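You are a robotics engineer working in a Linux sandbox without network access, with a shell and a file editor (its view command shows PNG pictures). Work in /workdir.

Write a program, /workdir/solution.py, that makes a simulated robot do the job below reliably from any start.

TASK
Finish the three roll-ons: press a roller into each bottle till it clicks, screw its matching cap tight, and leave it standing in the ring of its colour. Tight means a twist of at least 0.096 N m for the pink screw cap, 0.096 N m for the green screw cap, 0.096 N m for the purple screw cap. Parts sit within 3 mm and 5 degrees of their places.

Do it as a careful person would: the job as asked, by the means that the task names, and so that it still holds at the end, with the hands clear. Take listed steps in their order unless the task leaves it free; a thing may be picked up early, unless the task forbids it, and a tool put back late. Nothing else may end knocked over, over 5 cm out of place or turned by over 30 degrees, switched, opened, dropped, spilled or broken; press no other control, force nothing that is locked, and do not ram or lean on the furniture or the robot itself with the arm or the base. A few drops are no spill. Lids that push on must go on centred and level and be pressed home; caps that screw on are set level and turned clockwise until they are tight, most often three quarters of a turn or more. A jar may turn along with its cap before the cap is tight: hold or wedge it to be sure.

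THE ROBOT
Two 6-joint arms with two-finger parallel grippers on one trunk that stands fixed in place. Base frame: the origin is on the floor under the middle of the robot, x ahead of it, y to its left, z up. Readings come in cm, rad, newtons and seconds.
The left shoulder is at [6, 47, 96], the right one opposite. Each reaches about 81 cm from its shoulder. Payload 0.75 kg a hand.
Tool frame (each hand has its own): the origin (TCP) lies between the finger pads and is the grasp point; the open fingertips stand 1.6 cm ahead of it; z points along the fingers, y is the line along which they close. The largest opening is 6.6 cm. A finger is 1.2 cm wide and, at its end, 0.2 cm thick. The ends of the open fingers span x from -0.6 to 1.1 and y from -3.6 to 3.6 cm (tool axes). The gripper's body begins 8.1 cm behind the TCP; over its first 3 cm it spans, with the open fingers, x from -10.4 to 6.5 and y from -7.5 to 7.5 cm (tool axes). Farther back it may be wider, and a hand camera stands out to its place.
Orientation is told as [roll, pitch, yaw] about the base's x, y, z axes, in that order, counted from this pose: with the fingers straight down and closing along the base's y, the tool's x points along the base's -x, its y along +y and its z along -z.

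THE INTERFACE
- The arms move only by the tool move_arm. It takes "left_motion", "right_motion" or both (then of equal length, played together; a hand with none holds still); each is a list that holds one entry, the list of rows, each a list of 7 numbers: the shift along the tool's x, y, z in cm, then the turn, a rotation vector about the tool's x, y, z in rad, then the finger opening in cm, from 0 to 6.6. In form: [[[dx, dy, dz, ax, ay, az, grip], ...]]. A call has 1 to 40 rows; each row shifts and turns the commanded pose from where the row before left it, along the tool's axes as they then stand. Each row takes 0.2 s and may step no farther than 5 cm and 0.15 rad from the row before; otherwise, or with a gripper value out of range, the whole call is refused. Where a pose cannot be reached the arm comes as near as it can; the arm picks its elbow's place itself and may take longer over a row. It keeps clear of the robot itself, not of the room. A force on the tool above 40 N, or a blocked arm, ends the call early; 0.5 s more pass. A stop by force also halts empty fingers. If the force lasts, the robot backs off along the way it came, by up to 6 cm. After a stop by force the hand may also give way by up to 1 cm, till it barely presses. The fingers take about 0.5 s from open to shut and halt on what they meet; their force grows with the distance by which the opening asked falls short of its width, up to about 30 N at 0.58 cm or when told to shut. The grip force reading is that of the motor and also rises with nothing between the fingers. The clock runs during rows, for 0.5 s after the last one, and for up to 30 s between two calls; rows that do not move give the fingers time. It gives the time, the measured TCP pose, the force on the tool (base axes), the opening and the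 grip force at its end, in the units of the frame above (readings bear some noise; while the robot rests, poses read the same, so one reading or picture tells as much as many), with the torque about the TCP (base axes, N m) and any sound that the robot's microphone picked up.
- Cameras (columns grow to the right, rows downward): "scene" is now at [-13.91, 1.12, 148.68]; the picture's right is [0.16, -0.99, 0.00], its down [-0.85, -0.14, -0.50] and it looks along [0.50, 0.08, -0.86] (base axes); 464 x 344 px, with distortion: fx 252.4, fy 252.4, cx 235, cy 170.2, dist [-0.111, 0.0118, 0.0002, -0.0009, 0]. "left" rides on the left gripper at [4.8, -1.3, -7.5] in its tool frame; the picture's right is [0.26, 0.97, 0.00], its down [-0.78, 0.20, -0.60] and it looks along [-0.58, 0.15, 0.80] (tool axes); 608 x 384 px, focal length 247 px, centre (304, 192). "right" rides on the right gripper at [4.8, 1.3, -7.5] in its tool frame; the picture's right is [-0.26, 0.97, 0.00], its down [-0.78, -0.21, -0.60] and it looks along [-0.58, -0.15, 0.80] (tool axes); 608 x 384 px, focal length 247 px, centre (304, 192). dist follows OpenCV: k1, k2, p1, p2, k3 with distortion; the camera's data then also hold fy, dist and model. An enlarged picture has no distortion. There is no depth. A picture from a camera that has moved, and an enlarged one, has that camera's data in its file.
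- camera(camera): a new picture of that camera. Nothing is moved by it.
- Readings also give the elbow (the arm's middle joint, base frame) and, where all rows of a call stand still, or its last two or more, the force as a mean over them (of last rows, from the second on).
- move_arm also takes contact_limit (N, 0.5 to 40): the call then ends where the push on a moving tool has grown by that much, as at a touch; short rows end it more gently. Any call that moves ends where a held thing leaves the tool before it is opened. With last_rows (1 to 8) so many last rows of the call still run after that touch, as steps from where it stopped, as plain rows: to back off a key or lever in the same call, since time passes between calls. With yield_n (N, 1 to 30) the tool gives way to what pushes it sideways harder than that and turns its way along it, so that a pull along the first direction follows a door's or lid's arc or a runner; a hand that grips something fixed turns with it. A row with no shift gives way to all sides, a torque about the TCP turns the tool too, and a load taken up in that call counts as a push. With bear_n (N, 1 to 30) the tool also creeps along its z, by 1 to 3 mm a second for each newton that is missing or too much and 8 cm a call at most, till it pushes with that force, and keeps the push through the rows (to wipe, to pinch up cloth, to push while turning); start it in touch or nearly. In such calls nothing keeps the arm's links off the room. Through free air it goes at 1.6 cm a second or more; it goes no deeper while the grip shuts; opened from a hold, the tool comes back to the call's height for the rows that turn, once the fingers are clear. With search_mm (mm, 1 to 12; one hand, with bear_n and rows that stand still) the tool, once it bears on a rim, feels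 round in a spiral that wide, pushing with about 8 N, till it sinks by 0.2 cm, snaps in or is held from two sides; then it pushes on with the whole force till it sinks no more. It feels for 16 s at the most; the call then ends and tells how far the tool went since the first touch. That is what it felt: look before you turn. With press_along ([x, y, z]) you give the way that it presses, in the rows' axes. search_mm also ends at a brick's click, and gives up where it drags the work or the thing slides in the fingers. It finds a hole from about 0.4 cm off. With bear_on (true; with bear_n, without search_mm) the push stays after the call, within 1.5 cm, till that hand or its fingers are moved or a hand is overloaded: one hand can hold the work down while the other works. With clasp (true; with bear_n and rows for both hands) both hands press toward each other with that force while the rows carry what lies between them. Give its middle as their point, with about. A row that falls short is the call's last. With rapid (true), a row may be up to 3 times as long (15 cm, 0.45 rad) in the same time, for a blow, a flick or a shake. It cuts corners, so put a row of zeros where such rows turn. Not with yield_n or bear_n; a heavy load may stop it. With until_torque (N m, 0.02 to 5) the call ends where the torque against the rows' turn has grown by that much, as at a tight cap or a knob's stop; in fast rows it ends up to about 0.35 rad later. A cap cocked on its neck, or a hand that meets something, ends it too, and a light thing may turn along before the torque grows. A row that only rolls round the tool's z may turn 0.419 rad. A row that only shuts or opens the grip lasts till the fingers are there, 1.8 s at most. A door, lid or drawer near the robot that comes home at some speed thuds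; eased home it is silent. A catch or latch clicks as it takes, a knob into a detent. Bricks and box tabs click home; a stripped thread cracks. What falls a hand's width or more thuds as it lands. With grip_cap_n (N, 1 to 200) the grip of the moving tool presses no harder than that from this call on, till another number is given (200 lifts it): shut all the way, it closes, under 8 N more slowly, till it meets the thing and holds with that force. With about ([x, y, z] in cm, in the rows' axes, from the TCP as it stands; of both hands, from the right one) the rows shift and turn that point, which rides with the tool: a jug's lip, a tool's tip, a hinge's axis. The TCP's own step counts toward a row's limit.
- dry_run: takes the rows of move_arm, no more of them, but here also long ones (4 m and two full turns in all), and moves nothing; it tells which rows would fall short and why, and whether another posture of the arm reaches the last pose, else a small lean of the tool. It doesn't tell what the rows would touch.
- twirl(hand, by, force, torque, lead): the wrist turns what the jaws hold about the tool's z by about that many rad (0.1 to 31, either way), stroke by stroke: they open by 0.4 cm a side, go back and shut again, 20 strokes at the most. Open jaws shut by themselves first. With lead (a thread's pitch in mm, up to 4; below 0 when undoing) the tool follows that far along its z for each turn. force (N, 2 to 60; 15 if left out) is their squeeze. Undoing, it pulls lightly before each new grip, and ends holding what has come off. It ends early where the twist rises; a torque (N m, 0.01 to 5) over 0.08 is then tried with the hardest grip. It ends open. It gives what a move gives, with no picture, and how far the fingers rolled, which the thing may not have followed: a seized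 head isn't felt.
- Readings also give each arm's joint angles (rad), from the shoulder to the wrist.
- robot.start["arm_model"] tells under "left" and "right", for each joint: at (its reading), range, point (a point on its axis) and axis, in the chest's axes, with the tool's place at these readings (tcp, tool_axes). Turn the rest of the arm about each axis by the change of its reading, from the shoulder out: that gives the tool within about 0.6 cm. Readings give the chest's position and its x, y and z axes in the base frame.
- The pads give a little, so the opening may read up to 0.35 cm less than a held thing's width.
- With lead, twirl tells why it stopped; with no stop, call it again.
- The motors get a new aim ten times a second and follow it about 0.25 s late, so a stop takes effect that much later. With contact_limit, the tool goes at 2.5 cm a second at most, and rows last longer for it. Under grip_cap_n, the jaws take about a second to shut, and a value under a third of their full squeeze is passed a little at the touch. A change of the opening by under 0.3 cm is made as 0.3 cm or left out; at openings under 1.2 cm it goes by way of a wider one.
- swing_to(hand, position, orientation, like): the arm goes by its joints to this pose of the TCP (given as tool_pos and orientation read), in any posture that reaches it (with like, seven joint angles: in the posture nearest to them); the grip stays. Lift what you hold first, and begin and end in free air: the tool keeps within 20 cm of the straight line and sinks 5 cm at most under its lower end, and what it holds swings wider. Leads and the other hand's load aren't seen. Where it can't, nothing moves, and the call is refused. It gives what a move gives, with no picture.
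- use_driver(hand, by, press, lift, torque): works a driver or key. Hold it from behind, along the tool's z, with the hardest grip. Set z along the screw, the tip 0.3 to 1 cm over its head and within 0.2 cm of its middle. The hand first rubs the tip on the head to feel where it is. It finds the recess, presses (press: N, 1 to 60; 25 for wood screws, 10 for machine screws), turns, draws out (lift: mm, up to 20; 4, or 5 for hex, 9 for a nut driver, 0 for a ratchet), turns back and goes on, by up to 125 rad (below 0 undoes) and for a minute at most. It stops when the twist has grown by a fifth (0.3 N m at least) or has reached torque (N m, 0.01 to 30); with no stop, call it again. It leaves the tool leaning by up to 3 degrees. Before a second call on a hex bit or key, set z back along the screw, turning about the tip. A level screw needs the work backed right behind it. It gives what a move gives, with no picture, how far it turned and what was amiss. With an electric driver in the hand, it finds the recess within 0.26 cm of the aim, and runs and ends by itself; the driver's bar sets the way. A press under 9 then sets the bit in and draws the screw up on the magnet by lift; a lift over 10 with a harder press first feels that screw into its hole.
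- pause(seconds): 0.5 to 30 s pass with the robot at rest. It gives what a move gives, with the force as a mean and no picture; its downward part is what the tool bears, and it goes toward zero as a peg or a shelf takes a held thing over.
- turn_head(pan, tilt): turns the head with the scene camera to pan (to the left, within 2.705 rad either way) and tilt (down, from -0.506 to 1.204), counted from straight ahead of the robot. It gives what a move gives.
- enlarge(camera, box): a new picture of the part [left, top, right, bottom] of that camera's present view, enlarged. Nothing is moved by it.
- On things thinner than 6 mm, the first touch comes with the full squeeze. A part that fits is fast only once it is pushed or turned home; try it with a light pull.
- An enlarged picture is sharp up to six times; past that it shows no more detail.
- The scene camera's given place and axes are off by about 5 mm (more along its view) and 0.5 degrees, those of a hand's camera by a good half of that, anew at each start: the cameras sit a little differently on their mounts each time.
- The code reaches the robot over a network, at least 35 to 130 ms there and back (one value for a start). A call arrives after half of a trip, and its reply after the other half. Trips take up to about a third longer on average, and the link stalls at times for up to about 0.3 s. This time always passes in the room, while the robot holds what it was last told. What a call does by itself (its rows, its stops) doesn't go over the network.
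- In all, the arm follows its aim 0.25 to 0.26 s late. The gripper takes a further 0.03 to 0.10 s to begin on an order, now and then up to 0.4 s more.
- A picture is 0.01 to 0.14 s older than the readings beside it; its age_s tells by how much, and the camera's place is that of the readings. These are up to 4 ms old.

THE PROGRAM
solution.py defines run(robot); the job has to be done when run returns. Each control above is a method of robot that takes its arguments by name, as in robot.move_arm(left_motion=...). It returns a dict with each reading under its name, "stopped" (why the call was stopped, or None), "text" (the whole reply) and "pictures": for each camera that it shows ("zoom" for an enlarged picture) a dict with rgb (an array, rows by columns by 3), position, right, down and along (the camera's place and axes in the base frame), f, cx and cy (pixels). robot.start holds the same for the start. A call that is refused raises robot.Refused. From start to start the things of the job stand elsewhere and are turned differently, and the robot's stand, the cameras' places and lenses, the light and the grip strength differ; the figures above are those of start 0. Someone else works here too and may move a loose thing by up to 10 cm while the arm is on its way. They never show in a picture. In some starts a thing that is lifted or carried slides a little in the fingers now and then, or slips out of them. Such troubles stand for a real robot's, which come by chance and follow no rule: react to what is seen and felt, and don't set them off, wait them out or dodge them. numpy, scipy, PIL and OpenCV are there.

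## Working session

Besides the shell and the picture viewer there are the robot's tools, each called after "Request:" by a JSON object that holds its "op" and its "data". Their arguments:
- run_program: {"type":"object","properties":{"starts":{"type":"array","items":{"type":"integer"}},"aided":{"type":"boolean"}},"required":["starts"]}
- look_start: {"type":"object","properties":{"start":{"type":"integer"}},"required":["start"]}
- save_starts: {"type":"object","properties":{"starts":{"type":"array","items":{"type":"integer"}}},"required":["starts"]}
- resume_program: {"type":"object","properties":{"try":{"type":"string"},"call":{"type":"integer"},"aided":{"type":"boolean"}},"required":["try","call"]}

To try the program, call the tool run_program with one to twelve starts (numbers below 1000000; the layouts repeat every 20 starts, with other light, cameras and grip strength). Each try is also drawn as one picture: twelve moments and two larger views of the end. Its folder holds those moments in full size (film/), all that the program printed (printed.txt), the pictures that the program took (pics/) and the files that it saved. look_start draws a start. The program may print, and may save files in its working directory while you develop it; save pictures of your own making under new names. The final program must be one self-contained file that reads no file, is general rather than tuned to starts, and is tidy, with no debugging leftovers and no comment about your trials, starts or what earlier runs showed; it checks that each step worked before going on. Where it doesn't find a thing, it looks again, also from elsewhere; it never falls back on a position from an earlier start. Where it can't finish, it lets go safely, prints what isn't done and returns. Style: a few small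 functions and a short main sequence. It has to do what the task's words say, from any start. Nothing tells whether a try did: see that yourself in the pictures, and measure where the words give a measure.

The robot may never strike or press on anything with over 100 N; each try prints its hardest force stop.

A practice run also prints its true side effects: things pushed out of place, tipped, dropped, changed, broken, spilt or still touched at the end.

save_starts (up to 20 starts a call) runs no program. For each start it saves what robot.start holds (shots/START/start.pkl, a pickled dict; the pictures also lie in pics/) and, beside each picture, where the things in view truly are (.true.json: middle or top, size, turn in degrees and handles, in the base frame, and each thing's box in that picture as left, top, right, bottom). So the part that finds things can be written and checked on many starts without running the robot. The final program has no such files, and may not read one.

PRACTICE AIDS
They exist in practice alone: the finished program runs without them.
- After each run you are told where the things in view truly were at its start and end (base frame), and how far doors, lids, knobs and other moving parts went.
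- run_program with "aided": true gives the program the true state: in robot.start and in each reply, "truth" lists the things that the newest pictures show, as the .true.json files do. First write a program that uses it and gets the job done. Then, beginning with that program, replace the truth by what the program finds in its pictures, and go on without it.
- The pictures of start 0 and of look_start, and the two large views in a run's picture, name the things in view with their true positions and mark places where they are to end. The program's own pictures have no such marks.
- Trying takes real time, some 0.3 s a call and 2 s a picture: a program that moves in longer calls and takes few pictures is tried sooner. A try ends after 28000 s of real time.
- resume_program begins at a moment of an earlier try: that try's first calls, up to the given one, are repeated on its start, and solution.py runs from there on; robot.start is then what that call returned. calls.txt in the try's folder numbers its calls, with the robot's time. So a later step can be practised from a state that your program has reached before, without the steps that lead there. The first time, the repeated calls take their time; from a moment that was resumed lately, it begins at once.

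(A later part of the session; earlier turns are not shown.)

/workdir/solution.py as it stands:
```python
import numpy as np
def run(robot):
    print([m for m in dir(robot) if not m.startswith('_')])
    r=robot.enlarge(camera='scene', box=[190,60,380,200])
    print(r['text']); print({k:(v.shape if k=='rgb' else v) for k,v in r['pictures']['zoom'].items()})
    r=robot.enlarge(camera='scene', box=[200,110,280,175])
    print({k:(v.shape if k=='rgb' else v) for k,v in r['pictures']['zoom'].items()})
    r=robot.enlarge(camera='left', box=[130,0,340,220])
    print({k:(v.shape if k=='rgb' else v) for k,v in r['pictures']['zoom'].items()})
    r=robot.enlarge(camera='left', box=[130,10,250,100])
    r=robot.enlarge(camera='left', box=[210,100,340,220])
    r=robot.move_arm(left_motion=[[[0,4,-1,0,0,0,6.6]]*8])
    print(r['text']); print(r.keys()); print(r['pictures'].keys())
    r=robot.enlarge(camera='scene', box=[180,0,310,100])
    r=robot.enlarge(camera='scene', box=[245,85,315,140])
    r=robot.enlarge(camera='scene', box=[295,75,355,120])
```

View /workdir/tmp/a.png

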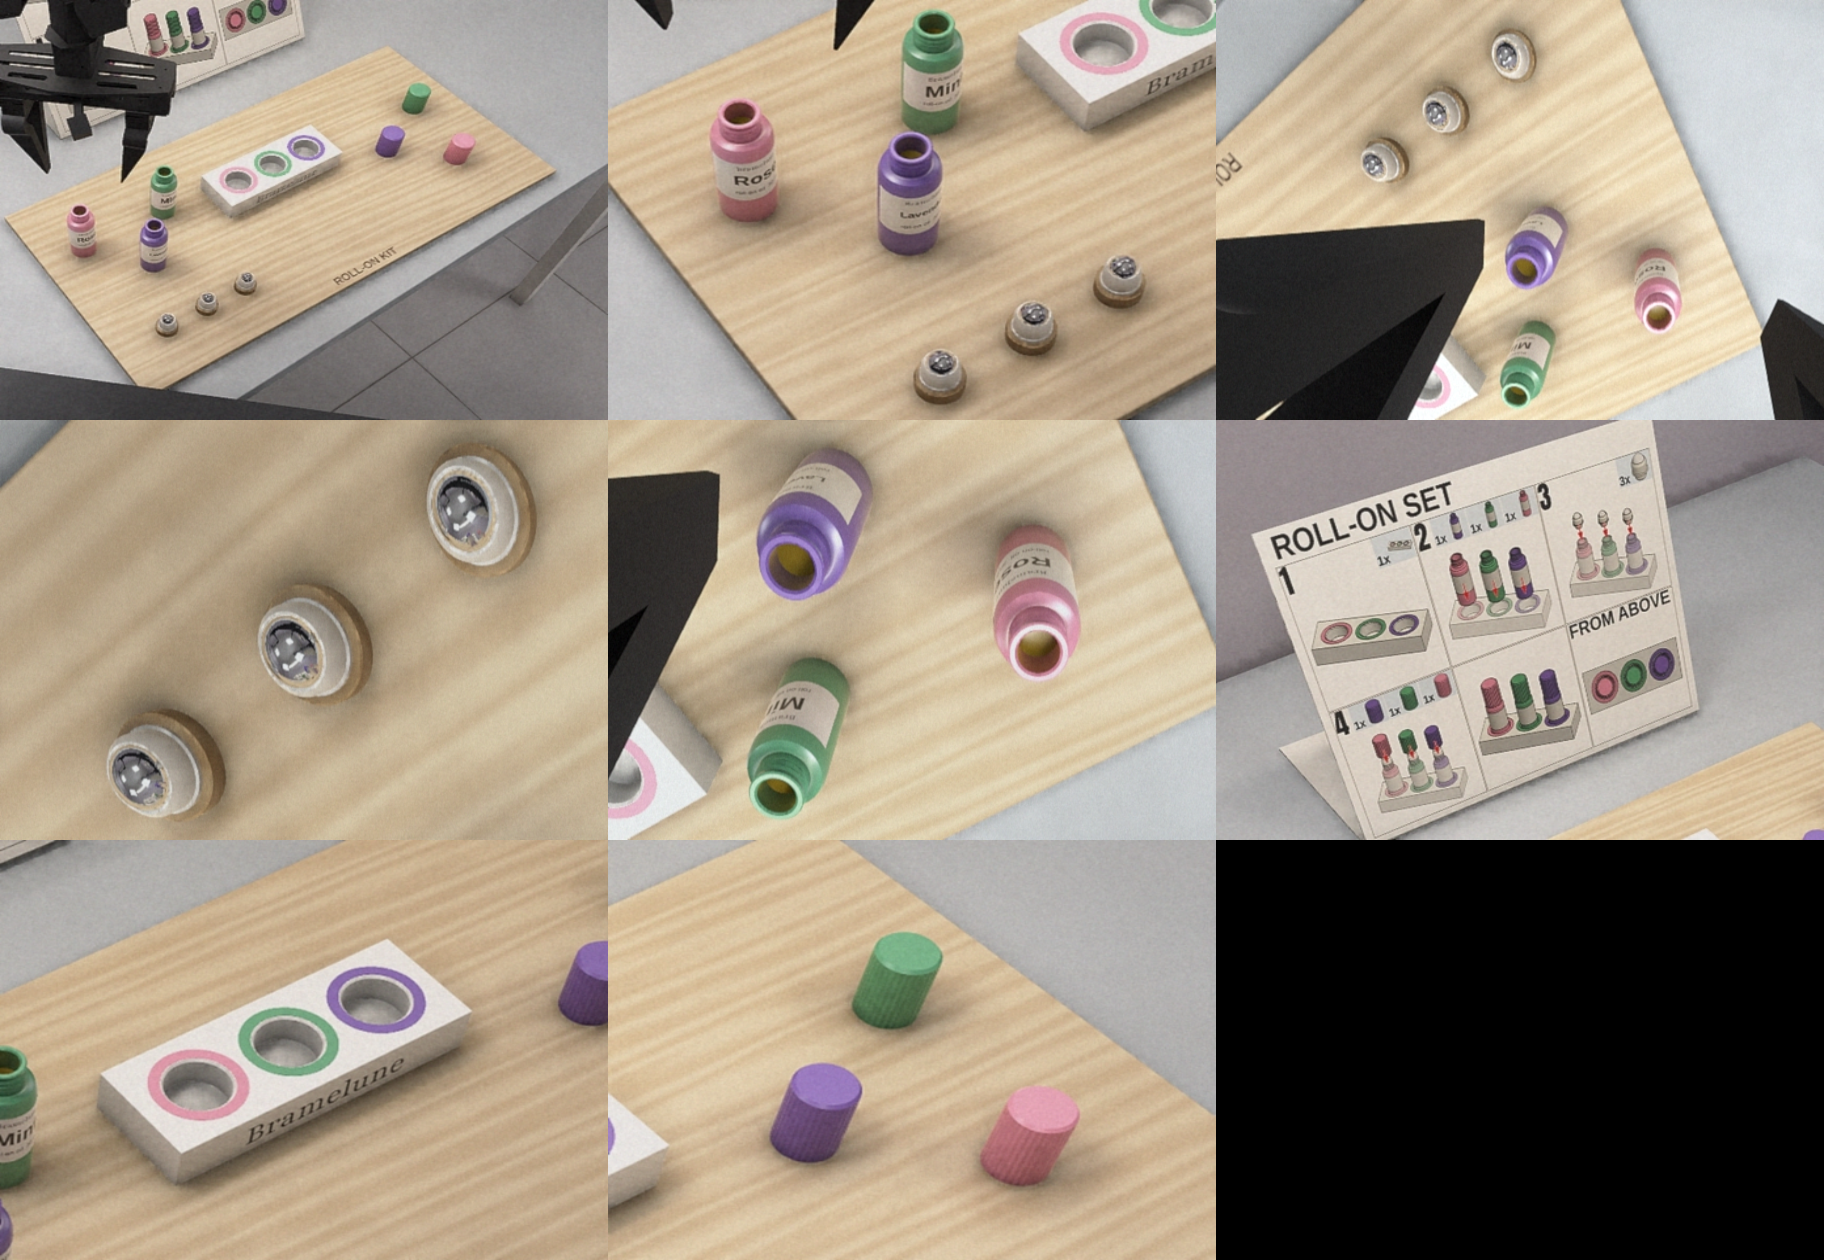

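View /workdir/runs/002_start0/film.png

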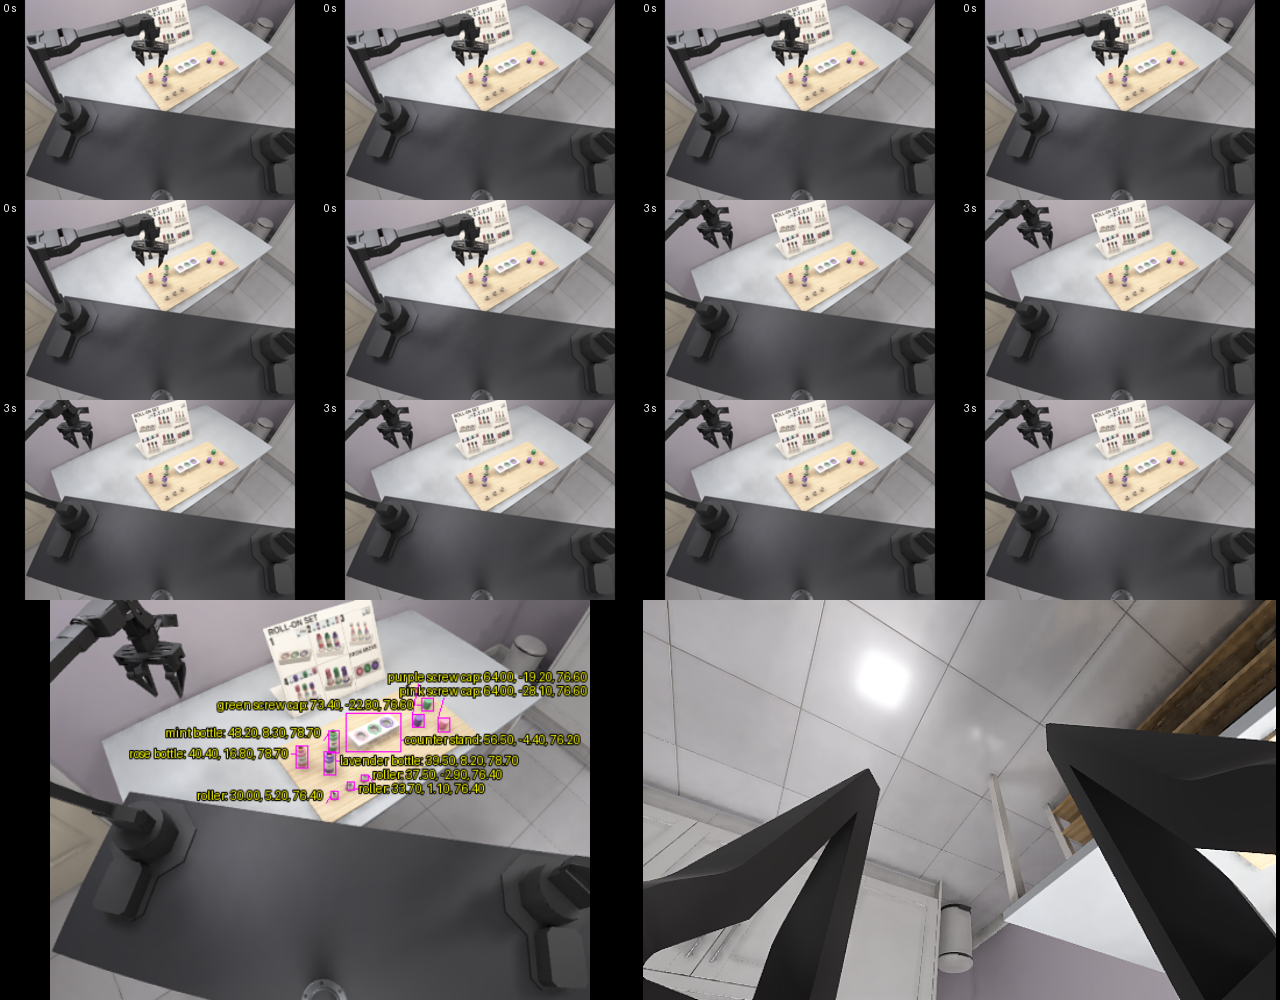

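```bash
cd /workdir; cat > tmp/pnp0.py <<'E'
import json,pickle,numpy as np
from scipy.optimize import least_squares
from scipy.spatial.transform import Rotation as Ro
sizes={}
for i in range(20):
    s=pickle.load(open(f'shots/{i}/start.pkl','rb'))
    for cam in ['left','scene']:
        p=s['pictures'][cam]
        T=json.load(open(f'shots/{i}/pics/000_{cam}.true.json'))['things']
        for t in T: sizes.setdefault(t['name'],set()).add((tuple(t['size']),tuple(t['foot_top_z'])))
        if cam=='scene': continue
        T=[t for t in T if ('bottle' in t['name'] or t['name']=='roller') and min(t['box'])>0 and t['box'][2]<607 and t['box'][3]<383]
        if len(T)<4: print(i,'few',p['f']); continue
        R0=np.array([p['right'],p['down'],p['along']]).T
        def res(x):
            R=Ro.from_rotvec(x[:3]).as_matrix()@R0; c=p['position']+x[3:]
            out=[]
            for t in T:
                a=np.radians(t['yaw']); M=Ro.from_rotvec([0,0,a]).as_matrix()
                q=np.array([[sx,sy,sz] for sx in(-.5,.5) for sy in(-.5,.5) for sz in(-.5,.5)])*t['size']@M.T+t['centre']
                u=(q-c)@R; u=u[:,:2]/u[:,2:]*p['f']+[p['cx'],p['cy']]
                b=np.array(t['box'],float)
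                out+=list((u.min(0)+u.max(0))/2-(b[:2]+b[2:])/2)
            return np.r_[out,x[3:]*0.3]
        o=least_squares(res,np.zeros(6))
        print(i,p['f'],len(T),'rot',np.round(np.degrees(o.x[:3]),1),'pos',np.round(o.x[3:],2),'rms',np.round(np.sqrt(np.mean(o.fun**2)),2), 'before',np.round(np.abs(res(np.zeros(6))).max(),1))
for k,v in sizes.items(): print(k,v)
m=s['arm_model']['left']; P=np.array(m['point'])
print(np.linalg.norm(P[3]-P[1]),np.linalg.norm(P[5]-P[3]),np.linalg.norm(np.array(m['tcp'])-P[5]))
E
python3 tmp/pnp0.py
```

```text
0 247.4 6 rot [-0.5  2.  -1.6] pos [-0.17  0.25  0.65] rms 0.65 before 17.2Traceback (most recent call last):
  File "/workdir/tmp/pnp0.py", line 12, in <module>
    T=[t for t in T if ('bottle' in t['name'] or t['name']=='roller') and min(t['box'])>0 and t['box'][2]<607 and t['box'][3]<383]
                                                                              ~^^^^^^^
KeyError: 'box'
```

```bash
cd /workdir; sed -i "s/and min(t\['box'\])>0/and 'box' in t and min(t['box'])>0/" tmp/pnp0.py; python3 tmp/pnp0.py; cat shots/1/pics/000_left.true.json | head -c 1500
```

```text
0 247.4 6 rot [-0.5  2.  -1.6] pos [-0.17  0.25  0.65] rms 0.65 before 17.2
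1 few 247.4
2 247.4 5 rot [-0.5 -4.   0.6] pos [-0.87 -0.51 -0.03] rms 0.58 before 15.1
3 247.4 5 rot [-5.8  5.6  2.8] pos [0.   0.32 1.43] rms 0.29 before 29.3
4 247.4 5 rot [ 1.1 -0.2 -1.2] pos [ 0.02 -1.54  1.07] rms 0.49 before 14.1
5 247.4 4 rot [  5.  -20.5  -0. ] pos [-13.62  -0.67  -2.2 ] rms 2.02 before 15.1
6 247.4 6 rot [-2.5  0.9 -0.3] pos [-0.59 -0.51  0.96] rms 0.41 before 17.6
7 247.4 5 rot [ 3.8  0.3 -1. ] pos [ 0.59 -1.43  0.89] rms 0.47 before 7.4
8 few 247.4
9 247.4 6 rot [ 4.1  3.7 -2.9] pos [ 0.69 -0.71  1.57] rms 0.53 before 17.7
10 few 247.4
11 247.4 6 rot [ 4.8  2.5 -1.8] pos [ 0.61 -0.51  0.76] rms 0.48 before 21.9
12 247.4 5 rot [ 1.5 -3.9  0.6] pos [-0.67 -0.69 -0.29] rms 0.53 before 18.3
13 few 247.4
14 247.4 5 rot [ 0.5 -1.6  1.1] pos [-0.23 -0.29  0.08] rms 0.83 before 9.9
15 247.4 5 rot [ 1.3 -0.8  2.5] pos [-0.07  0.37  0.33] rms 0.78 before 15.4
16 247.4 5 rot [ 2.1 -0.3 -1.6] pos [ 0.34 -0.58  0.14] rms 0.7 before 5.9
17 few 247.4
18 247.4 4 rot [ 3.4 -1.8  3. ] pos [-0.31 -0.83  0.05] rms 0.24 before 21.2
19 247.4 6 rot [0.8 1.3 1.2] pos [ 0.4  -0.55  0.31] rms 0.41 before 3.9
counter stand {((17.6, 6.4, 2.6), (74.9, 77.5))}
rose bottle {((3.2, 3.2, 7.7), (74.9, 82.6))}
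mint bottle {((3.2, 3.2, 7.7), (74.9, 82.6))}
lavender bottle {((3.2, 3.2, 7.7), (74.9, 82.6))}
roller {((2.1, 2.1, 2.5), (75.1, 77.6))}
pink screw cap {((2.9, 2.9, 3.5), (74.9, 78.4))}
green screw cap {((2.9, 2.9, 3.5), (74.9, 78.4))}
purple screw cap {((2.9, 2.9, 3.5), (74.9, 78.4))}
roll-on kit board {((64.0, 32.0, 1.8), (74.0, 75.8))}
roll-on leaflet {((42.0, 19.3, 26.5), (74.0, 100.5))}
30.587098587476387 29.99944499486616 19.98126372379885
{"time_s": 0.0, "things": [{"name": "counter stand", "centre": [56.5, -5.1, 76.2], "size": [17.6, 6.4, 2.6], "yaw": -45.0, "tilt": 0, "foot_top_z": [74.9, 77.5], "box": [121, 115, 149, 127]}, {"name": "rose bottle", "centre": [39.4, 15.4, 78.7], "size": [3.2, 3.2, 7.7], "yaw": -45.0, "tilt": 0, "foot_top_z": [74.9, 82.6], "box": [259, 58, 293, 103]}, {"name": "mint bottle", "centre": [47.6, 7.3, 78.7], "size": [3.2, 3.2, 7.7], "yaw": -45.0, "tilt": 0, "foot_top_z": [74.9, 82.6], "box": [193, 114, 215, 121]}, {"name": "lavender bottle", "centre": [38.9, 6.7, 78.7], "size": [3.2, 3.2, 7.7], "yaw": -45.0, "tilt": 0, "foot_top_z": [74.9, 82.6], "box": [161, 32, 217, 76]}, {"name": "roller", "centre": [29.6, 3.3, 76.4], "size": [2.1, 2.1, 2.5], "yaw": -45.0, "tilt": 0, "foot_top_z": [75.1, 77.6]}, {"name": "pink screw cap", "centre": [65.1, -28.4, 76.6], "size": [2.9, 2.9, 3.5], "yaw": -45.0, "tilt": 0, "foot_top_z": [74.9, 78.4]}, {"name": "green screw cap", "centre": [74.2, -22.7, 76.6], "size": [2.9, 2.9, 3.5], "yaw": -45.0, "tilt": 0, "foot_top_z": [74.9, 78.4], "box": [0, 236, 38, 256]}, {"name": "roller", "centre": [37.4, -4.4, 76.4], "size": [2.1, 2.1, 2.5], "yaw": -45.0, "tilt": 0, "foot_top_z": [75.1, 77.6], "box": [61, 0, 93, 17]}, {"name": "purple screw cap", "centre": [64.7, -19.5, 76.6], "size": [2.9, 2.9, 3.5], "yaw": -45.0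, "tilt": 0, "foot_top_z": [74.9, 78.4]}, {"name": "roll-on leaflet", "centre": [64.7, 22.4, 87.3], "size": [42.0, 19.3, 26.5], "yaw": -45.0, "til
```

```bash
cd /workdir; mkdir -p dev; cat > dev/base0.py <<'E'
import numpy as np, cv2, pickle
from scipy.spatial.transform import Rotation as Ro
np.set_printoptions(precision=2, suppress=True, linewidth=200)
DOWN=np.diag([-1.,1.,-1.])
SH={'left':np.array([6.,47.,96.]),'right':np.array([6.,-47.,96.])}
def rot(v): return Ro.from_rotvec(v).as_matrix()
def rvec(R): return Ro.from_matrix(R).as_rotvec()
def pose(r,s): return np.array(r[s+'_tool_pos'],float), Ro.from_euler('xyz',r[s+'_orientation']).as_matrix()@DOWN
def aimR(s,p,tilt,roll=0,az=None):
    d=np.array(p)-SH[s]
    if az is None: az=np.arctan2(d[1],d[0])
    return rot([0,0,az])@rot([0,-tilt,0])@DOWN@rot([0,0,roll])
class Arm:
    def __init__(self,robot,s):
        self.robot=robot; self.s=s; self.r=robot.start
        self.p,self.R=pose(self.r,s); self.g=min(6.6,self.r[s+'_opening'])
    def rows(self,p,R,g,step,turn,n=None):
        dv=rvec(self.R.T@R); dp=p-self.p
        if n is None: n=max(1,int(np.ceil(max(np.linalg.norm(dp)/step,np.linalg.norm(dv)/turn))))
        return [list(map(float,np.r_[(self.R@rot(dv*i/n)).T@dp/n,dv/n,g])) for i in range(n)]
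    def go(self,p=None,R=None,g=None,step=3,turn=0.12,wait=0,n=None,**kw):
        p=self.p if p is None else np.array(p,float); R=self.R if R is None else R; g=self.g if g is None else g
        rows=self.rows(p,R,g,step,turn,n)+[[0,0,0,0,0,0,float(g)]]*wait
        for i in range(0,len(rows),40):
            self.r=self.robot.move_arm(**{self.s+'_motion':[rows[i:i+40]]},**kw)
            if self.r['stopped']: print('STOP',self.r['stopped']); break
        self.p,self.R,self.g=p,R,g
        return self.r
    def show(self,tag=''):
        p,R=pose(self.r,self.s)
        print(tag,self.s,'cmd',self.p,'err',p-self.p,'rot',np.degrees(rvec(R@self.R.T)),'F',self.r[self.s+'_force'],'T',self.r[self.s+'_wrist_torque'],'op',self.r[self.s+'_opening'],self.r[self.s+'_grasp_force'])
def proj(pic,X):
    R=np.array([pic['right'],pic['down'],pic['along']]); u=(np.array(X,float)-pic['position'])@R.T
    return u[...,:2]/u[...,2:]*pic['f']+[pic['cx'],pic['cy']]
def truth(r,name):
    return [t for t in r['truth'] if name in t['name']] if not isinstance(r['truth'],dict) else [t for t in r['truth']['things'] if name in t['name']]
E
cat > dev/e1.py <<'E'
def run(robot):
    print(type(robot.start['truth']), str(robot.start['truth'])[:600])
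    L=Arm(robot,'left'); Rr=Arm(robot,'right')
    for i in range(3): L.go(); L.show('zero')
    t=np.array([39.5,8.2,90.]); L.go(t,aimR('left',t,0)); L.show('over')
    for i in range(2): L.go(); L.show('zero')
    robot.pause(seconds=2); L.go(); L.show('paused')
    for ax in range(3):
        for d in [0.1]*6+[-0.1]*10+[0.1]*4:
            e=np.zeros(3); e[ax]=d
            L.go(L.p+e); p,R=pose(L.r,'left'); print(ax,L.p,p,np.degrees(rvec(R@L.R.T)),L.r['left_force'])
    t=np.array([39.5,8.2,87.]); L.go(t); L.show('over')
    robot.camera(camera='left')
    robot.enlarge(camera='left',box=[200,100,400,226])
    t=np.array([48,-10,84.]); Rr.go([40,-30,100],aimR('right',t,0.8)); Rr.go(t,aimR('right',t,1.0)); Rr.show('side')
    robot.camera(camera='right')
    robot.enlarge(camera='scene',box=[150,20,310,160])
    robot.enlarge(camera='scene',box=[240,70,400,200])
E
cat dev/base0.py dev/e1.py > solution.py
```

```text
(no output)
```

Request:
{"op": "run_program", "data": {"starts": [0], "aided": true}}

```text
start 0: the program ran to its end; ended at 65 s after 76 calls; force stops 0; side effects: none; picture: runs/003_start0/film.png
truly, at the start (base frame, cm): counter stand middle [56.5, -4.4, 76.2], turned -47.0 degrees; rose bottle middle [40.4, 16.8, 78.7], turned -47.0 degrees; mint bottle middle [48.2, 8.3, 78.7], turned -47.0 degrees; lavender bottle middle [39.5, 8.2, 78.7], turned -47.0 degrees; roller middle [30.0, 5.2, 76.4], turned -47.0 degrees; pink screw cap middle [64.0, -28.1, 76.6], turned -47.0 degrees; roller middle [33.7, 1.1, 76.4], turned -47.0 degrees; green screw cap middle [73.4, -22.8, 76.6], turned -47.0 degrees; roller middle [37.5, -2.9, 76.4], turned -47.0 degrees; purple screw cap middle [64.0, -19.2, 76.6], turned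 -47.0 degrees; roll-on kit board middle [53.9, -6.8, 74.9], turned -47.0 degrees
truly, at the end (base frame, cm): counter stand middle [56.5, -4.4, 76.2], turned -47.0 degrees; rose bottle middle [40.4, 16.8, 78.7], turned -47.0 degrees; mint bottle middle [48.2, 8.3, 78.7], turned -47.0 degrees; lavender bottle middle [39.5, 8.2, 78.7], turned -47.0 degrees; roller middle [30.0, 5.2, 76.4], turned -47.0 degrees; pink screw cap middle [64.0, -28.1, 76.6], turned -47.0 degrees; roller middle [33.7, 1.1, 76.4], turned -47.0 degrees; green screw cap middle [73.4, -22.8, 76.6], turned -47.0 degrees; roller middle [37.5, -2.9, 76.4], turned -47.0 degrees; purple screw cap middle [64.0, -19.2, 76.6], turned -47.0 degrees; roll-on kit board middle [53.9, -6.8, 74.9], turned -47.0 degrees; roll-on leaflet middle [81.0, 14.6, 87.3], turned -48.0 degrees
-0.08] [-2.8, 3.6, -2.2]
1 [39.5  8.2 90. ] [39.54  8.36 89.68] [ 0.38  0.18 -0.08] [-3.1, 4.2, -0.9]
1 [39.5  8.1 90. ] [39.59  8.29 89.82] [ 0.25  0.06 -0.14] [-4.4, 4.7, -2.0]
1 [39.5  8.  90. ] [39.57  8.13 90.02] [ 0.16 -0.01 -0.14] [-5.1, 5.9, -1.3]
1 [39.5  7.9 90. ] [39.62  8.03 90.16] [-0.01 -0.16 -0.08] [-4.7, 6.4, -1.5]
1 [39.5  7.8 90. ] [39.6   7.88 90.33] [-0.06 -0.2  -0.08] [-5.3, 6.2, -0.8]
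1 [39.5  7.9 90. ] [39.6   7.87 90.34] [-0.06 -0.2  -0.08] [-3.2, 4.2, -0.7]
1 [39.5  8.  90. ] [39.61  7.86 90.34] [-0.06 -0.2  -0.08] [-1.9, 1.5, 0.4]
1 [39.5  8.1 90. ] [39.54  7.95 90.19] [ 0.07 -0.09 -0.08] [1.9, -3.4, 2.2]
1 [39.5  8.2 90. ] [39.52  7.98 90.14] [ 0.16 -0.01 -0.08] [2.4, -3.3, 1.4]
2 [39.5  8.2 90.1] [39.45  8.07 90.05] [ 0.21  0.03 -0.08] [3.1, -3.3, 0.6]
2 [39.5  8.2 90.2] [39.45  8.08 90.04] [ 0.21  0.03 -0.08] [2.1, -2.1, 0.7]
2 [39.5  8.2 90.3] [39.44  8.1  90.03] [ 0.34  0.14 -0.14] [-0.9, 1.2, -0.8]
2 [39.5  8.2 90.4] [39.44  8.11 90.04] [ 0.34  0.14 -0.14] [0.9, -2.0, 0.3]
2 [39.5  8.2 90.5] [39.42  8.15 90.04] [ 0.47  0.25 -0.02] [-0.1, 1.1, -0.8]
2 [39.5  8.2 90.6] [39.4   8.18 90.05] [ 0.51  0.29 -0.03] [0.1, 0.4, -1.2]
2 [39.5  8.2 90.5] [39.4   8.18 90.06] [ 0.51  0.29 -0.03] [1.7, -2.8, 0.5]
2 [39.5  8.2 90.4] [39.4   8.19 90.05] [ 0.51  0.29 -0.03] [2.5, -3.4, 0.4]
2 [39.5  8.2 90.3] [39.4   8.2  90.05] [ 0.51  0.29 -0.03] [0.0, -1.8, -0.4]
2 [39.5  8.2 90.2] [39.43  8.16 90.05] [ 0.47  0.25 -0.02] [1.2, -0.6, 1.2]
2 [39.5  8.2 90.1] [39.47  8.13 90.03] [ 0.29  0.1  -0.02] [3.4, -3.1, 0.8]
2 [39.5  8.2 90. ] [39.49  8.11 89.99] [ 0.2   0.03 -0.02] [2.9, -3.0, 2.4]
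2 [39.5  8.2 89.9] [39.53  8.08 89.9 ] [ 0.04 -0.04 -0.02] [3.0, -2.7, 1.1]
2 [39.5  8.2 89.8] [39.53  8.08 89.88] [ 0.04 -0.04 -0.02] [2.6, -4.1, 1.6]
2 [39.5  8.2 89.7] [39.55  8.1  89.81] [ 0.04 -0.04 -0.02] [2.0, -2.7, 2.3]
2 [39.5  8.2 89.6] [39.56  8.1  89.78] [-0.05 -0.12 -0.02] [1.4, -3.6, 1.1]
2 [39.5  8.2 89.7] [39.56  8.11 89.77] [-0.05 -0.12 -0.02] [-0.3, -1.2, 0.5]
2 [39.5  8.2 89.8] [39.56  8.12 89.76] [ 0.04 -0.04 -0.02] [-1.0, 1.8, 0.2]
2 [39.5  8.2 89.9] [39.55  8.13 89.76] [ 0.04 -0.04 -0.02] [-1.2, 2.2, -0.4]
2 [39.5  8.2 90. ] [39.5   8.17 89.77] [ 0.25  0.06 -0.02] [-1.9, 2.1, -1.2]
over left cmd [39.5  8.2 87. ] err [ 0.25 -0.31  0.84] rot [-0.45 -0.54 -0.02] F [0.3, 0.1, 2.4] T [0.15, 0.1, 0.0] op 6.6 0.1
side right cmd [ 48. -10.  84.] err [-0.14 -0.79 -0.69] rot [-0.45  2.03  0.09] F [-4.5, -3.6, 2.1] T [-0.12, 0.1, 0.05] op 6.6 0.1
```

```bash
cd /workdir; head -42 runs/003_start0/printed.txt | cut -c1-420; cat > dev/mont.py <<'E'
import sys,cv2,glob,numpy as np
# usage: mont.py out cols height files...
out,cols,h=sys.argv[1],int(sys.argv[2]),int(sys.argv[3]); fs=sys.argv[4:]
w=int(h*608/384); ims=[]
for f in fs:
    im=cv2.imread(f); s=min(h/im.shape[0],w/im.shape[1]); im=cv2.resize(im,None,fx=s,fy=s,interpolation=cv2.INTER_AREA if s<1 else cv2.INTER_CUBIC)
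    c=np.zeros((h,w,3),np.uint8); c[:min(h,im.shape[0]),:min(w,im.shape[1])]=im[:h,:w]
    cv2.putText(c,f.split('/')[-1][:-4],(4,14),0,0.5,(0,255,255),1); ims.append(c)
while len(ims)%cols: ims.append(np.zeros_like(ims[0]))
cv2.imwrite(out,np.vstack([np.hstack(ims[i:i+cols]) for i in range(0,len(ims),cols)]))
E
python3 dev/mont.py tmp/a.png 3 384 $(ls runs/003_start0/pics/*.png | grep -v /000_)
```

```text
<class 'list'> [{'name': 'counter stand', 'centre': [56.5, -4.4, 76.2], 'size': [17.6, 6.4, 2.6], 'yaw': -47.0, 'tilt': 0, 'foot_top_z': [74.9, 77.5]}, {'name': 'rose bottle', 'centre': [40.4, 16.8, 78.7], 'size': [3.2, 3.2, 7.7], 'yaw': -47.0, 'tilt': 0, 'foot_top_z': [74.9, 82.6]}, {'name': 'mint bottle', 'centre': [48.2, 8.3, 78.7], 'size': [3.2, 3.2, 7.7], 'yaw': -47.0, 'tilt': 0, 'foot_top_z': [74.9, 82.6]}, {'n
zero left cmd [32.79 13.29 99.4 ] err [0. 0. 0.] rot [0. 0. 0.] F [-0.3, 2.2, -0.5] T [-0.02, -0.03, 0.01] op 6.6 0.0
zero left cmd [32.79 13.29 99.4 ] err [0. 0. 0.] rot [-0.   -0.   -0.11] F [0.0, 0.9, 0.0] T [-0.01, -0.05, 0.0] op 6.6 0.1
zero left cmd [32.79 13.29 99.4 ] err [0. 0. 0.] rot [-0.   -0.   -0.11] F [0.1, -0.7, -0.2] T [0.02, 0.01, 0.02] op 6.6 0.0
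over left cmd [39.5  8.2 90. ] err [-0.18  0.07  0.39] rot [0.29 0.1  0.09] F [-4.2, 5.6, -0.7] T [0.12, 0.06, 0.01] op 6.6 0.2
zero left cmd [39.5  8.2 90. ] err [-0.1   0.02  0.31] rot [ 0.2   0.03 -0.02] F [-5.5, 5.2, 0.0] T [0.11, 0.06, 0.03] op 6.6 0.1
zero left cmd [39.5  8.2 90. ] err [-0.08  0.01  0.32] rot [ 0.2   0.03 -0.02] F [-5.6, 5.5, 0.0] T [0.07, 0.06, -0.03] op 6.6 0.0
paused left cmd [39.5  8.2 90. ] err [-0.01 -0.01  0.33] rot [ 0.16 -0.01 -0.02] F [-3.6, 4.3, 0.5] T [0.09, 0.0, 0.0] op 6.6 0.1
0 [39.6  8.2 90. ] [39.5   8.18 90.34] [ 0.16 -0.01 -0.02] [-4.8, 6.2, -1.0]
0 [39.7  8.2 90. ] [39.63  8.14 90.4 ] [ 0.03 -0.12 -0.02] [-4.3, 5.5, -0.2]
0 [39.8  8.2 90. ] [39.72  8.2  90.37] [ 0.03 -0.12 -0.02] [-3.8, 4.3, 0.6]
0 [39.9  8.2 90. ] [39.73  8.2  90.36] [ 0.03 -0.12 -0.02] [-5.0, 7.0, 0.1]
0 [40.   8.2 90. ] [39.86  8.21 90.37] [-0.06 -0.2  -0.02] [-5.7, 5.8, -0.5]
0 [40.1  8.2 90. ] [39.99  8.15 90.32] [-0.19 -0.31 -0.02] [-5.4, 6.4, -0.1]
0 [40.   8.2 90. ] [40.    8.14 90.32] [-0.19 -0.31 -0.02] [-3.9, 4.1, 0.9]
0 [39.9  8.2 90. ] [40.01  8.14 90.32] [-0.19 -0.31 -0.02] [-2.6, 2.7, 0.7]
0 [39.8  8.2 90. ] [39.96  8.17 90.26] [-0.1  -0.24 -0.02] [2.8, -2.6, 2.3]
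0 [39.7  8.2 90. ] [39.95  8.17 90.24] [ 0.03 -0.12 -0.02] [1.2, -1.6, 0.3]
0 [39.6  8.2 90. ] [39.79  8.21 90.04] [ 0.16 -0.01 -0.08] [2.3, -3.0, 1.6]
0 [39.5  8.2 90. ] [39.67  8.26 89.86] [ 0.29  0.1  -0.08] [3.9, -2.8, 1.6]
0 [39.4  8.2 90. ] [39.5   8.3  89.67] [ 0.51  0.29 -0.08] [3.8, -4.1, 0.3]
0 [39.3  8.2 90. ] [39.41  8.3  89.58] [ 0.6   0.36 -0.08] [4.9, -4.9, 0.9]
0 [39.2  8.2 90. ] [39.4   8.3  89.57] [ 0.6   0.36 -0.08] [4.1, -4.3, 0.7]
0 [39.1  8.2 90. ] [39.18  8.29 89.36] [ 0.73  0.47 -0.14] [4.3, -6.4, 0.6]
0 [39.2  8.2 90. ] [39.17  8.29 89.36] [ 0.73  0.47 -0.14] [0.8, -0.9, 0.1]
0 [39.3  8.2 90. ] [39.17  8.28 89.37] [ 0.73  0.47 -0.14] [1.1, 1.0, -0.3]
0 [39.4  8.2 90. ] [39.18  8.27 89.39] [ 0.68  0.44 -0.14] [-2.3, 1.3, -2.0]
0 [39.5  8.2 90. ] [39.26  8.24 89.47] [ 0.6   0.36 -0.14] [-3.5, 2.9, -1.8]
1 [39.5  8.3 90. ] [39.36  8.3  89.5 ] [ 0.55  0.33 -0.03] [-0.8, 0.6, -0.5]
1 [39.5  8.4 90. ] [39.37  8.3  89.51] [ 0.55  0.33 -0.03] [0.5, 0.9, 0.1]
1 [39.5  8.5 90. ] [39.45  8.37 89.53] [ 0.55  0.33 -0.03] [3.3, -5.3, 0.0]
1 [39.5  8.6 90. ] [39.41  8.51 89.37] [ 0.68  0.44 -0.03] [4.7, -6.0, 0.5]
1 [39.5  8.7 90. ] [39.4   8.58 89.26] [ 0.81  0.55 -0.03] [4.6, -5.5, 0.2]
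1 [39.5  8.8 90. ] [39.4   8.76 89.09] [ 0.94  0.66 -0.03] [4.9, -6.0, -0.1]
1 [39.5  8.7 90. ] [39.41  8.79 89.07] [ 0.99  0.7  -0.03] [0.9, -2.1, -1.4]
1 [39.5  8.6 90. ] [39.41  8.79 89.1 ] [ 0.99  0.7  -0.03] [-1.4, 1.5, -3.2]
1 [39.5  8.5 90. ] [39.5   8.71 89.25] [ 0.86  0.59 -0.03] [-2.6, 2.6, -3.0]
1 [39.5  8.4 90. ] [39.51  8.57 89.43] [ 0.68  0.44 -0.08] [-3.2, 3.7, -2.4]
1 [39.5  8.3 90. ] [39.52  8.42 89.61] [ 0.47  0.25 -0.08] [-2.8, 3.6, -2.2]
1 [39.5  8.2 90. ] [39.54  8.36 89.68] [ 0.38  0.18 -0.08] [-3.1, 4.2, -0.9]
1 [39.5  8.1 90. ] [39.59  8.29 89.82] [ 0.25  0.06 -0.14] [-4.4, 4.7, -2.0]
1 [39.5  8.  90. ] [39.57  8.13 90.02] [ 0.16 -0.01 -0.14] [-5.1, 5.9, -1.3]
```

View /workdir/tmp/a.png

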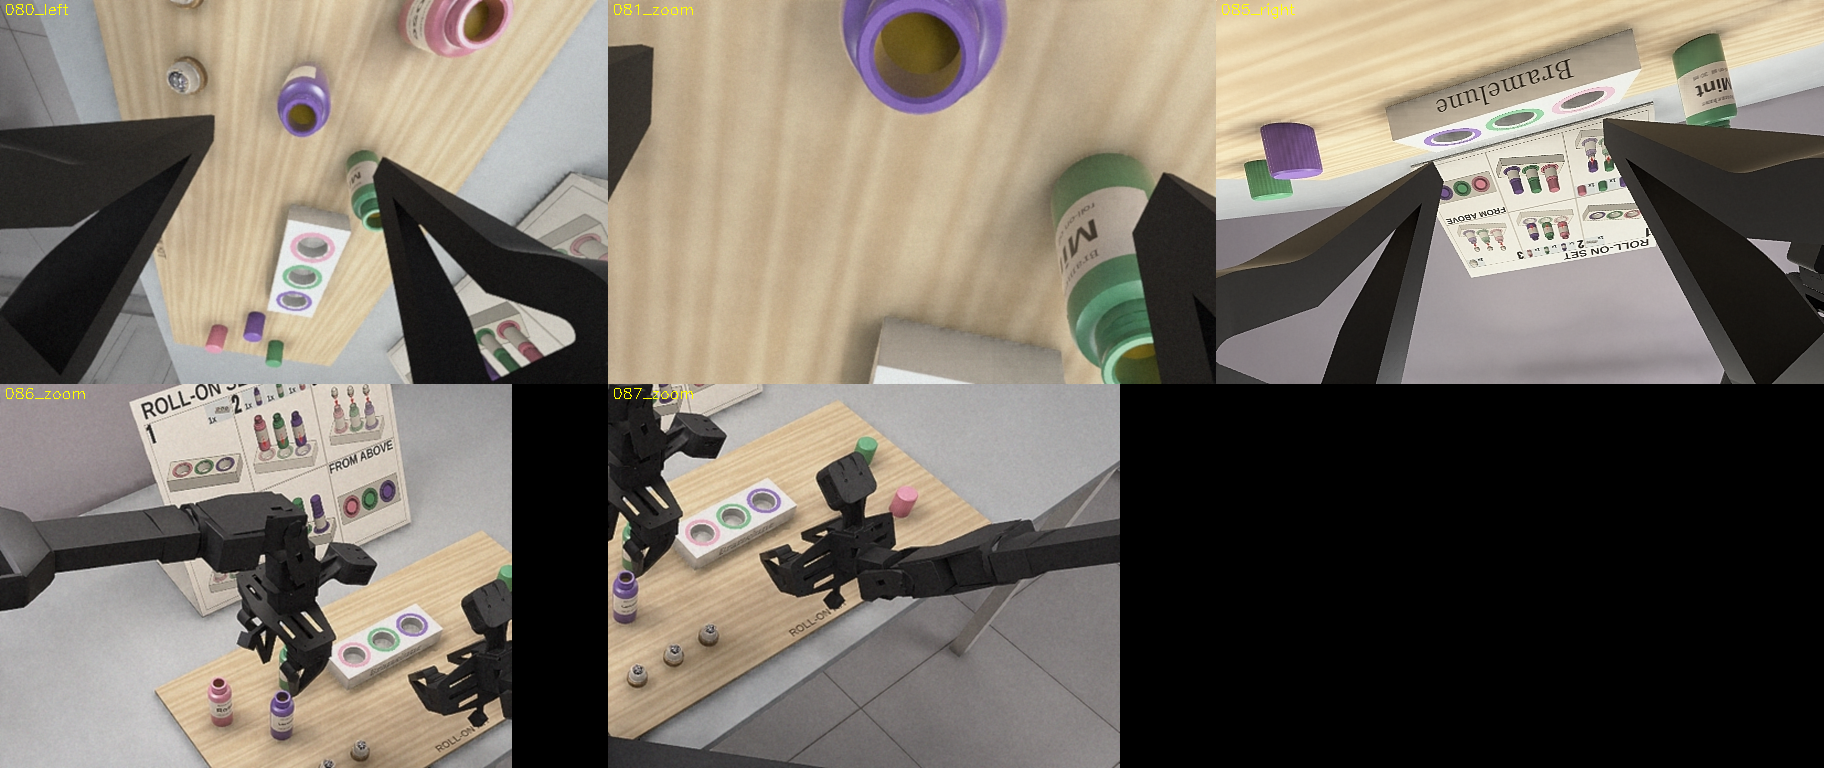

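```bash
cd /workdir; cat > dev/e2.py <<'E'
def run(robot):
    L=Arm(robot,'left'); Rr=Arm(robot,'right'); log=[]
    rng=np.random.default_rng(0)
    def rec(A,tag): log.append((tag,A.s,A.p.copy(),A.R.copy(),{k:v for k,v in A.r.items() if k not in('pictures','truth','text')}))
    Rr.go([36,-25,100],aimR('right',[40,-20,0],0.6))
    for A,t,tilt in [(L,[39.5,8.2,92],0),(L,[47,8,92],0),(Rr,[52,-8,92],0.8)]:
        if A is Rr: L.go([30,35,102])
        t=np.array(t,float); R0=aimR(A.s,t,tilt); A.go(t,R0); rec(A,'big')
        for k in range(40):
            sc=[1.5,0.7,0.3,0.15][k%4]
            dp=rng.normal(size=3)*sc; dr=rng.normal(size=3)*sc*0.03
            if k%4==0: A.go(t+dp,rot(dr)@R0,step=1)
            else: A.go(A.p+dp,rot(dr)@A.R,step=1)
            rec(A,'mv')
            if k%5==0: A.go(wait=3); rec(A,'wait')
    pickle.dump((robot.start['arm_model'],{k:v for k,v in robot.start.items() if k not in('pictures','truth','text')},log),open('log.pkl','wb'))
    def zoom(cam,X,w):
        pic=robot.camera(camera=cam)['pictures'][cam]; return pic
    for t,tilt,az in [([37.0,-6.5,81.5],0.9,1.2),([36,3,84],0.9,1.05),([61,-21,81.5],0.8,0.5)]:
        t=np.array(t); R=aimR('right',t,tilt,az=az)
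        Rr.go([Rr.p[0],Rr.p[1],92]); Rr.go([t[0],t[1],92],R); Rr.go(t); Rr.show(); robot.camera(camera='right')
        for box in [[104,0,304,126],[204,0,404,126],[304,0,504,126],[204,80,404,206]]: robot.enlarge(camera='right',box=box)
E
cat dev/base0.py dev/e2.py > solution.py
```

```text
(no output)
```

Request:
{"op": "run_program", "data": {"starts": [0]}}

```text
start 0: the program ran to its end; ended at 179 s after 173 calls; force stops 0; side effects: none; picture: runs/004_start0/film.png
truly, at the start (base frame, cm): counter stand middle [56.5, -4.4, 76.2], turned -47.0 degrees; rose bottle middle [40.4, 16.8, 78.7], turned -47.0 degrees; mint bottle middle [48.2, 8.3, 78.7], turned -47.0 degrees; lavender bottle middle [39.5, 8.2, 78.7], turned -47.0 degrees; roller middle [30.0, 5.2, 76.4], turned -47.0 degrees; pink screw cap middle [64.0, -28.1, 76.6], turned -47.0 degrees; roller middle [33.7, 1.1, 76.4], turned -47.0 degrees; green screw cap middle [73.4, -22.8, 76.6], turned -47.0 degrees; roller middle [37.5, -2.9, 76.4], turned -47.0 degrees; purple screw cap middle [64.0, -19.2, 76.6], turned -47.0 degrees; roll-on kit board middle [53.9, -6.8, 74.9], turned -47.0 degrees
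truly, at the end (base frame, cm): counter stand middle [56.5, -4.4, 76.2], turned -47.0 degrees; rose bottle middle [40.4, 16.8, 78.7], turned -47.0 degrees; mint bottle middle [48.2, 8.3, 78.7], turned -47.0 degrees; lavender bottle middle [39.5, 8.2, 78.7], turned -47.0 degrees; roller middle [30.0, 5.2, 76.4], turned -47.0 degrees; pink screw cap middle [64.0, -28.1, 76.6], turned -47.0 degrees; roller middle [33.7, 1.1, 76.4], turned -47.0 degrees; green screw cap middle [73.4, -22.8, 76.6], turned -47.0 degrees; roller middle [37.5, -2.9, 76.4], turned -47.0 degrees; purple screw cap middle [64.0, -19.2, 76.6], turned -47.0 degrees; roll-on kit board middle [53.9, -6.8, 74.9], turned -47.0 degrees; roll-on leaflet middle [81.0, 14.6, 87.3], turned -48.0 degrees
 right cmd [37.  -6.5 81.5] err [ 0.26 -0.13 -0.17] rot [-0.97 -0.98  0.1 ] F [1.1, 1.8, 2.6] T [-0.09, -0.01, -0.04] op 6.6 0.1
 right cmd [36.  3. 84.] err [ 0.27 -0.13  4.62] rot [-1.29 -0.55 -0.24] F [0.6, 0.8, 3.1] T [-0.1, 0.04, 0.04] op 6.6 0.1
 right cmd [ 61.  -21.   81.5] err [ 0.03 -0.07  5.61] rot [-1.27 -0.19  0.32] F [1.2, 1.6, 1.9] T [-0.04, 0.12, 0.04] op 6.6 0.1
```

```bash
cd /workdir; ls runs/004_start0 runs/004_start0/pics | head -60; tail -28 runs/004_start0/calls.txt | tr '\n' ';'; python3 dev/mont.py tmp/a.png 4 290 $(ls runs/004_start0/pics/*.png | grep -v /000_)
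```

```text
runs/004_start0:
calls.txt
film
film.png
log.pkl
pics
printed.txt
solution.py

runs/004_start0/pics:
000_left.json
000_left.png
000_right.json
000_right.png
000_scene.json
000_scene.png
180_right.json
180_right.png
181_zoom.json
181_zoom.png
182_zoom.json
182_zoom.png
183_zoom.json
183_zoom.png
184_zoom.json
184_zoom.png
189_right.json
189_right.png
190_zoom.json
190_zoom.png
191_zoom.json
191_zoom.png
192_zoom.json
192_zoom.png
193_zoom.json
193_zoom.png
197_right.json
197_right.png
198_zoom.json
198_zoom.png
199_zoom.json
199_zoom.png
200_zoom.json
200_zoom.png
201_zoom.json
201_zoom.png
146 161.2 s move_arm;147 162.2 s move_arm;148 163.1 s move_arm;149 163.8 s move_arm;150 164.7 s move_arm;151 166.4 s move_arm;152 167.8 s move_arm;153 167.9 s camera;154 168.0 s enlarge;155 168.1 s enlarge;156 168.2 s enlarge;157 168.3 s enlarge;158 169.8 s move_arm;159 171.4 s move_arm;160 172.5 s move_arm;161 172.6 s camera;162 172.7 s enlarge;163 172.8 s enlarge;164 172.9 s enlarge;165 173.0 s enlarge;166 174.2 s move_arm;167 177.2 s move_arm;168 178.6 s move_arm;169 178.7 s camera;170 178.8 s enlarge;171 178.9 s enlarge;172 179.0 s enlarge;173 179.1 s enlarge;
```

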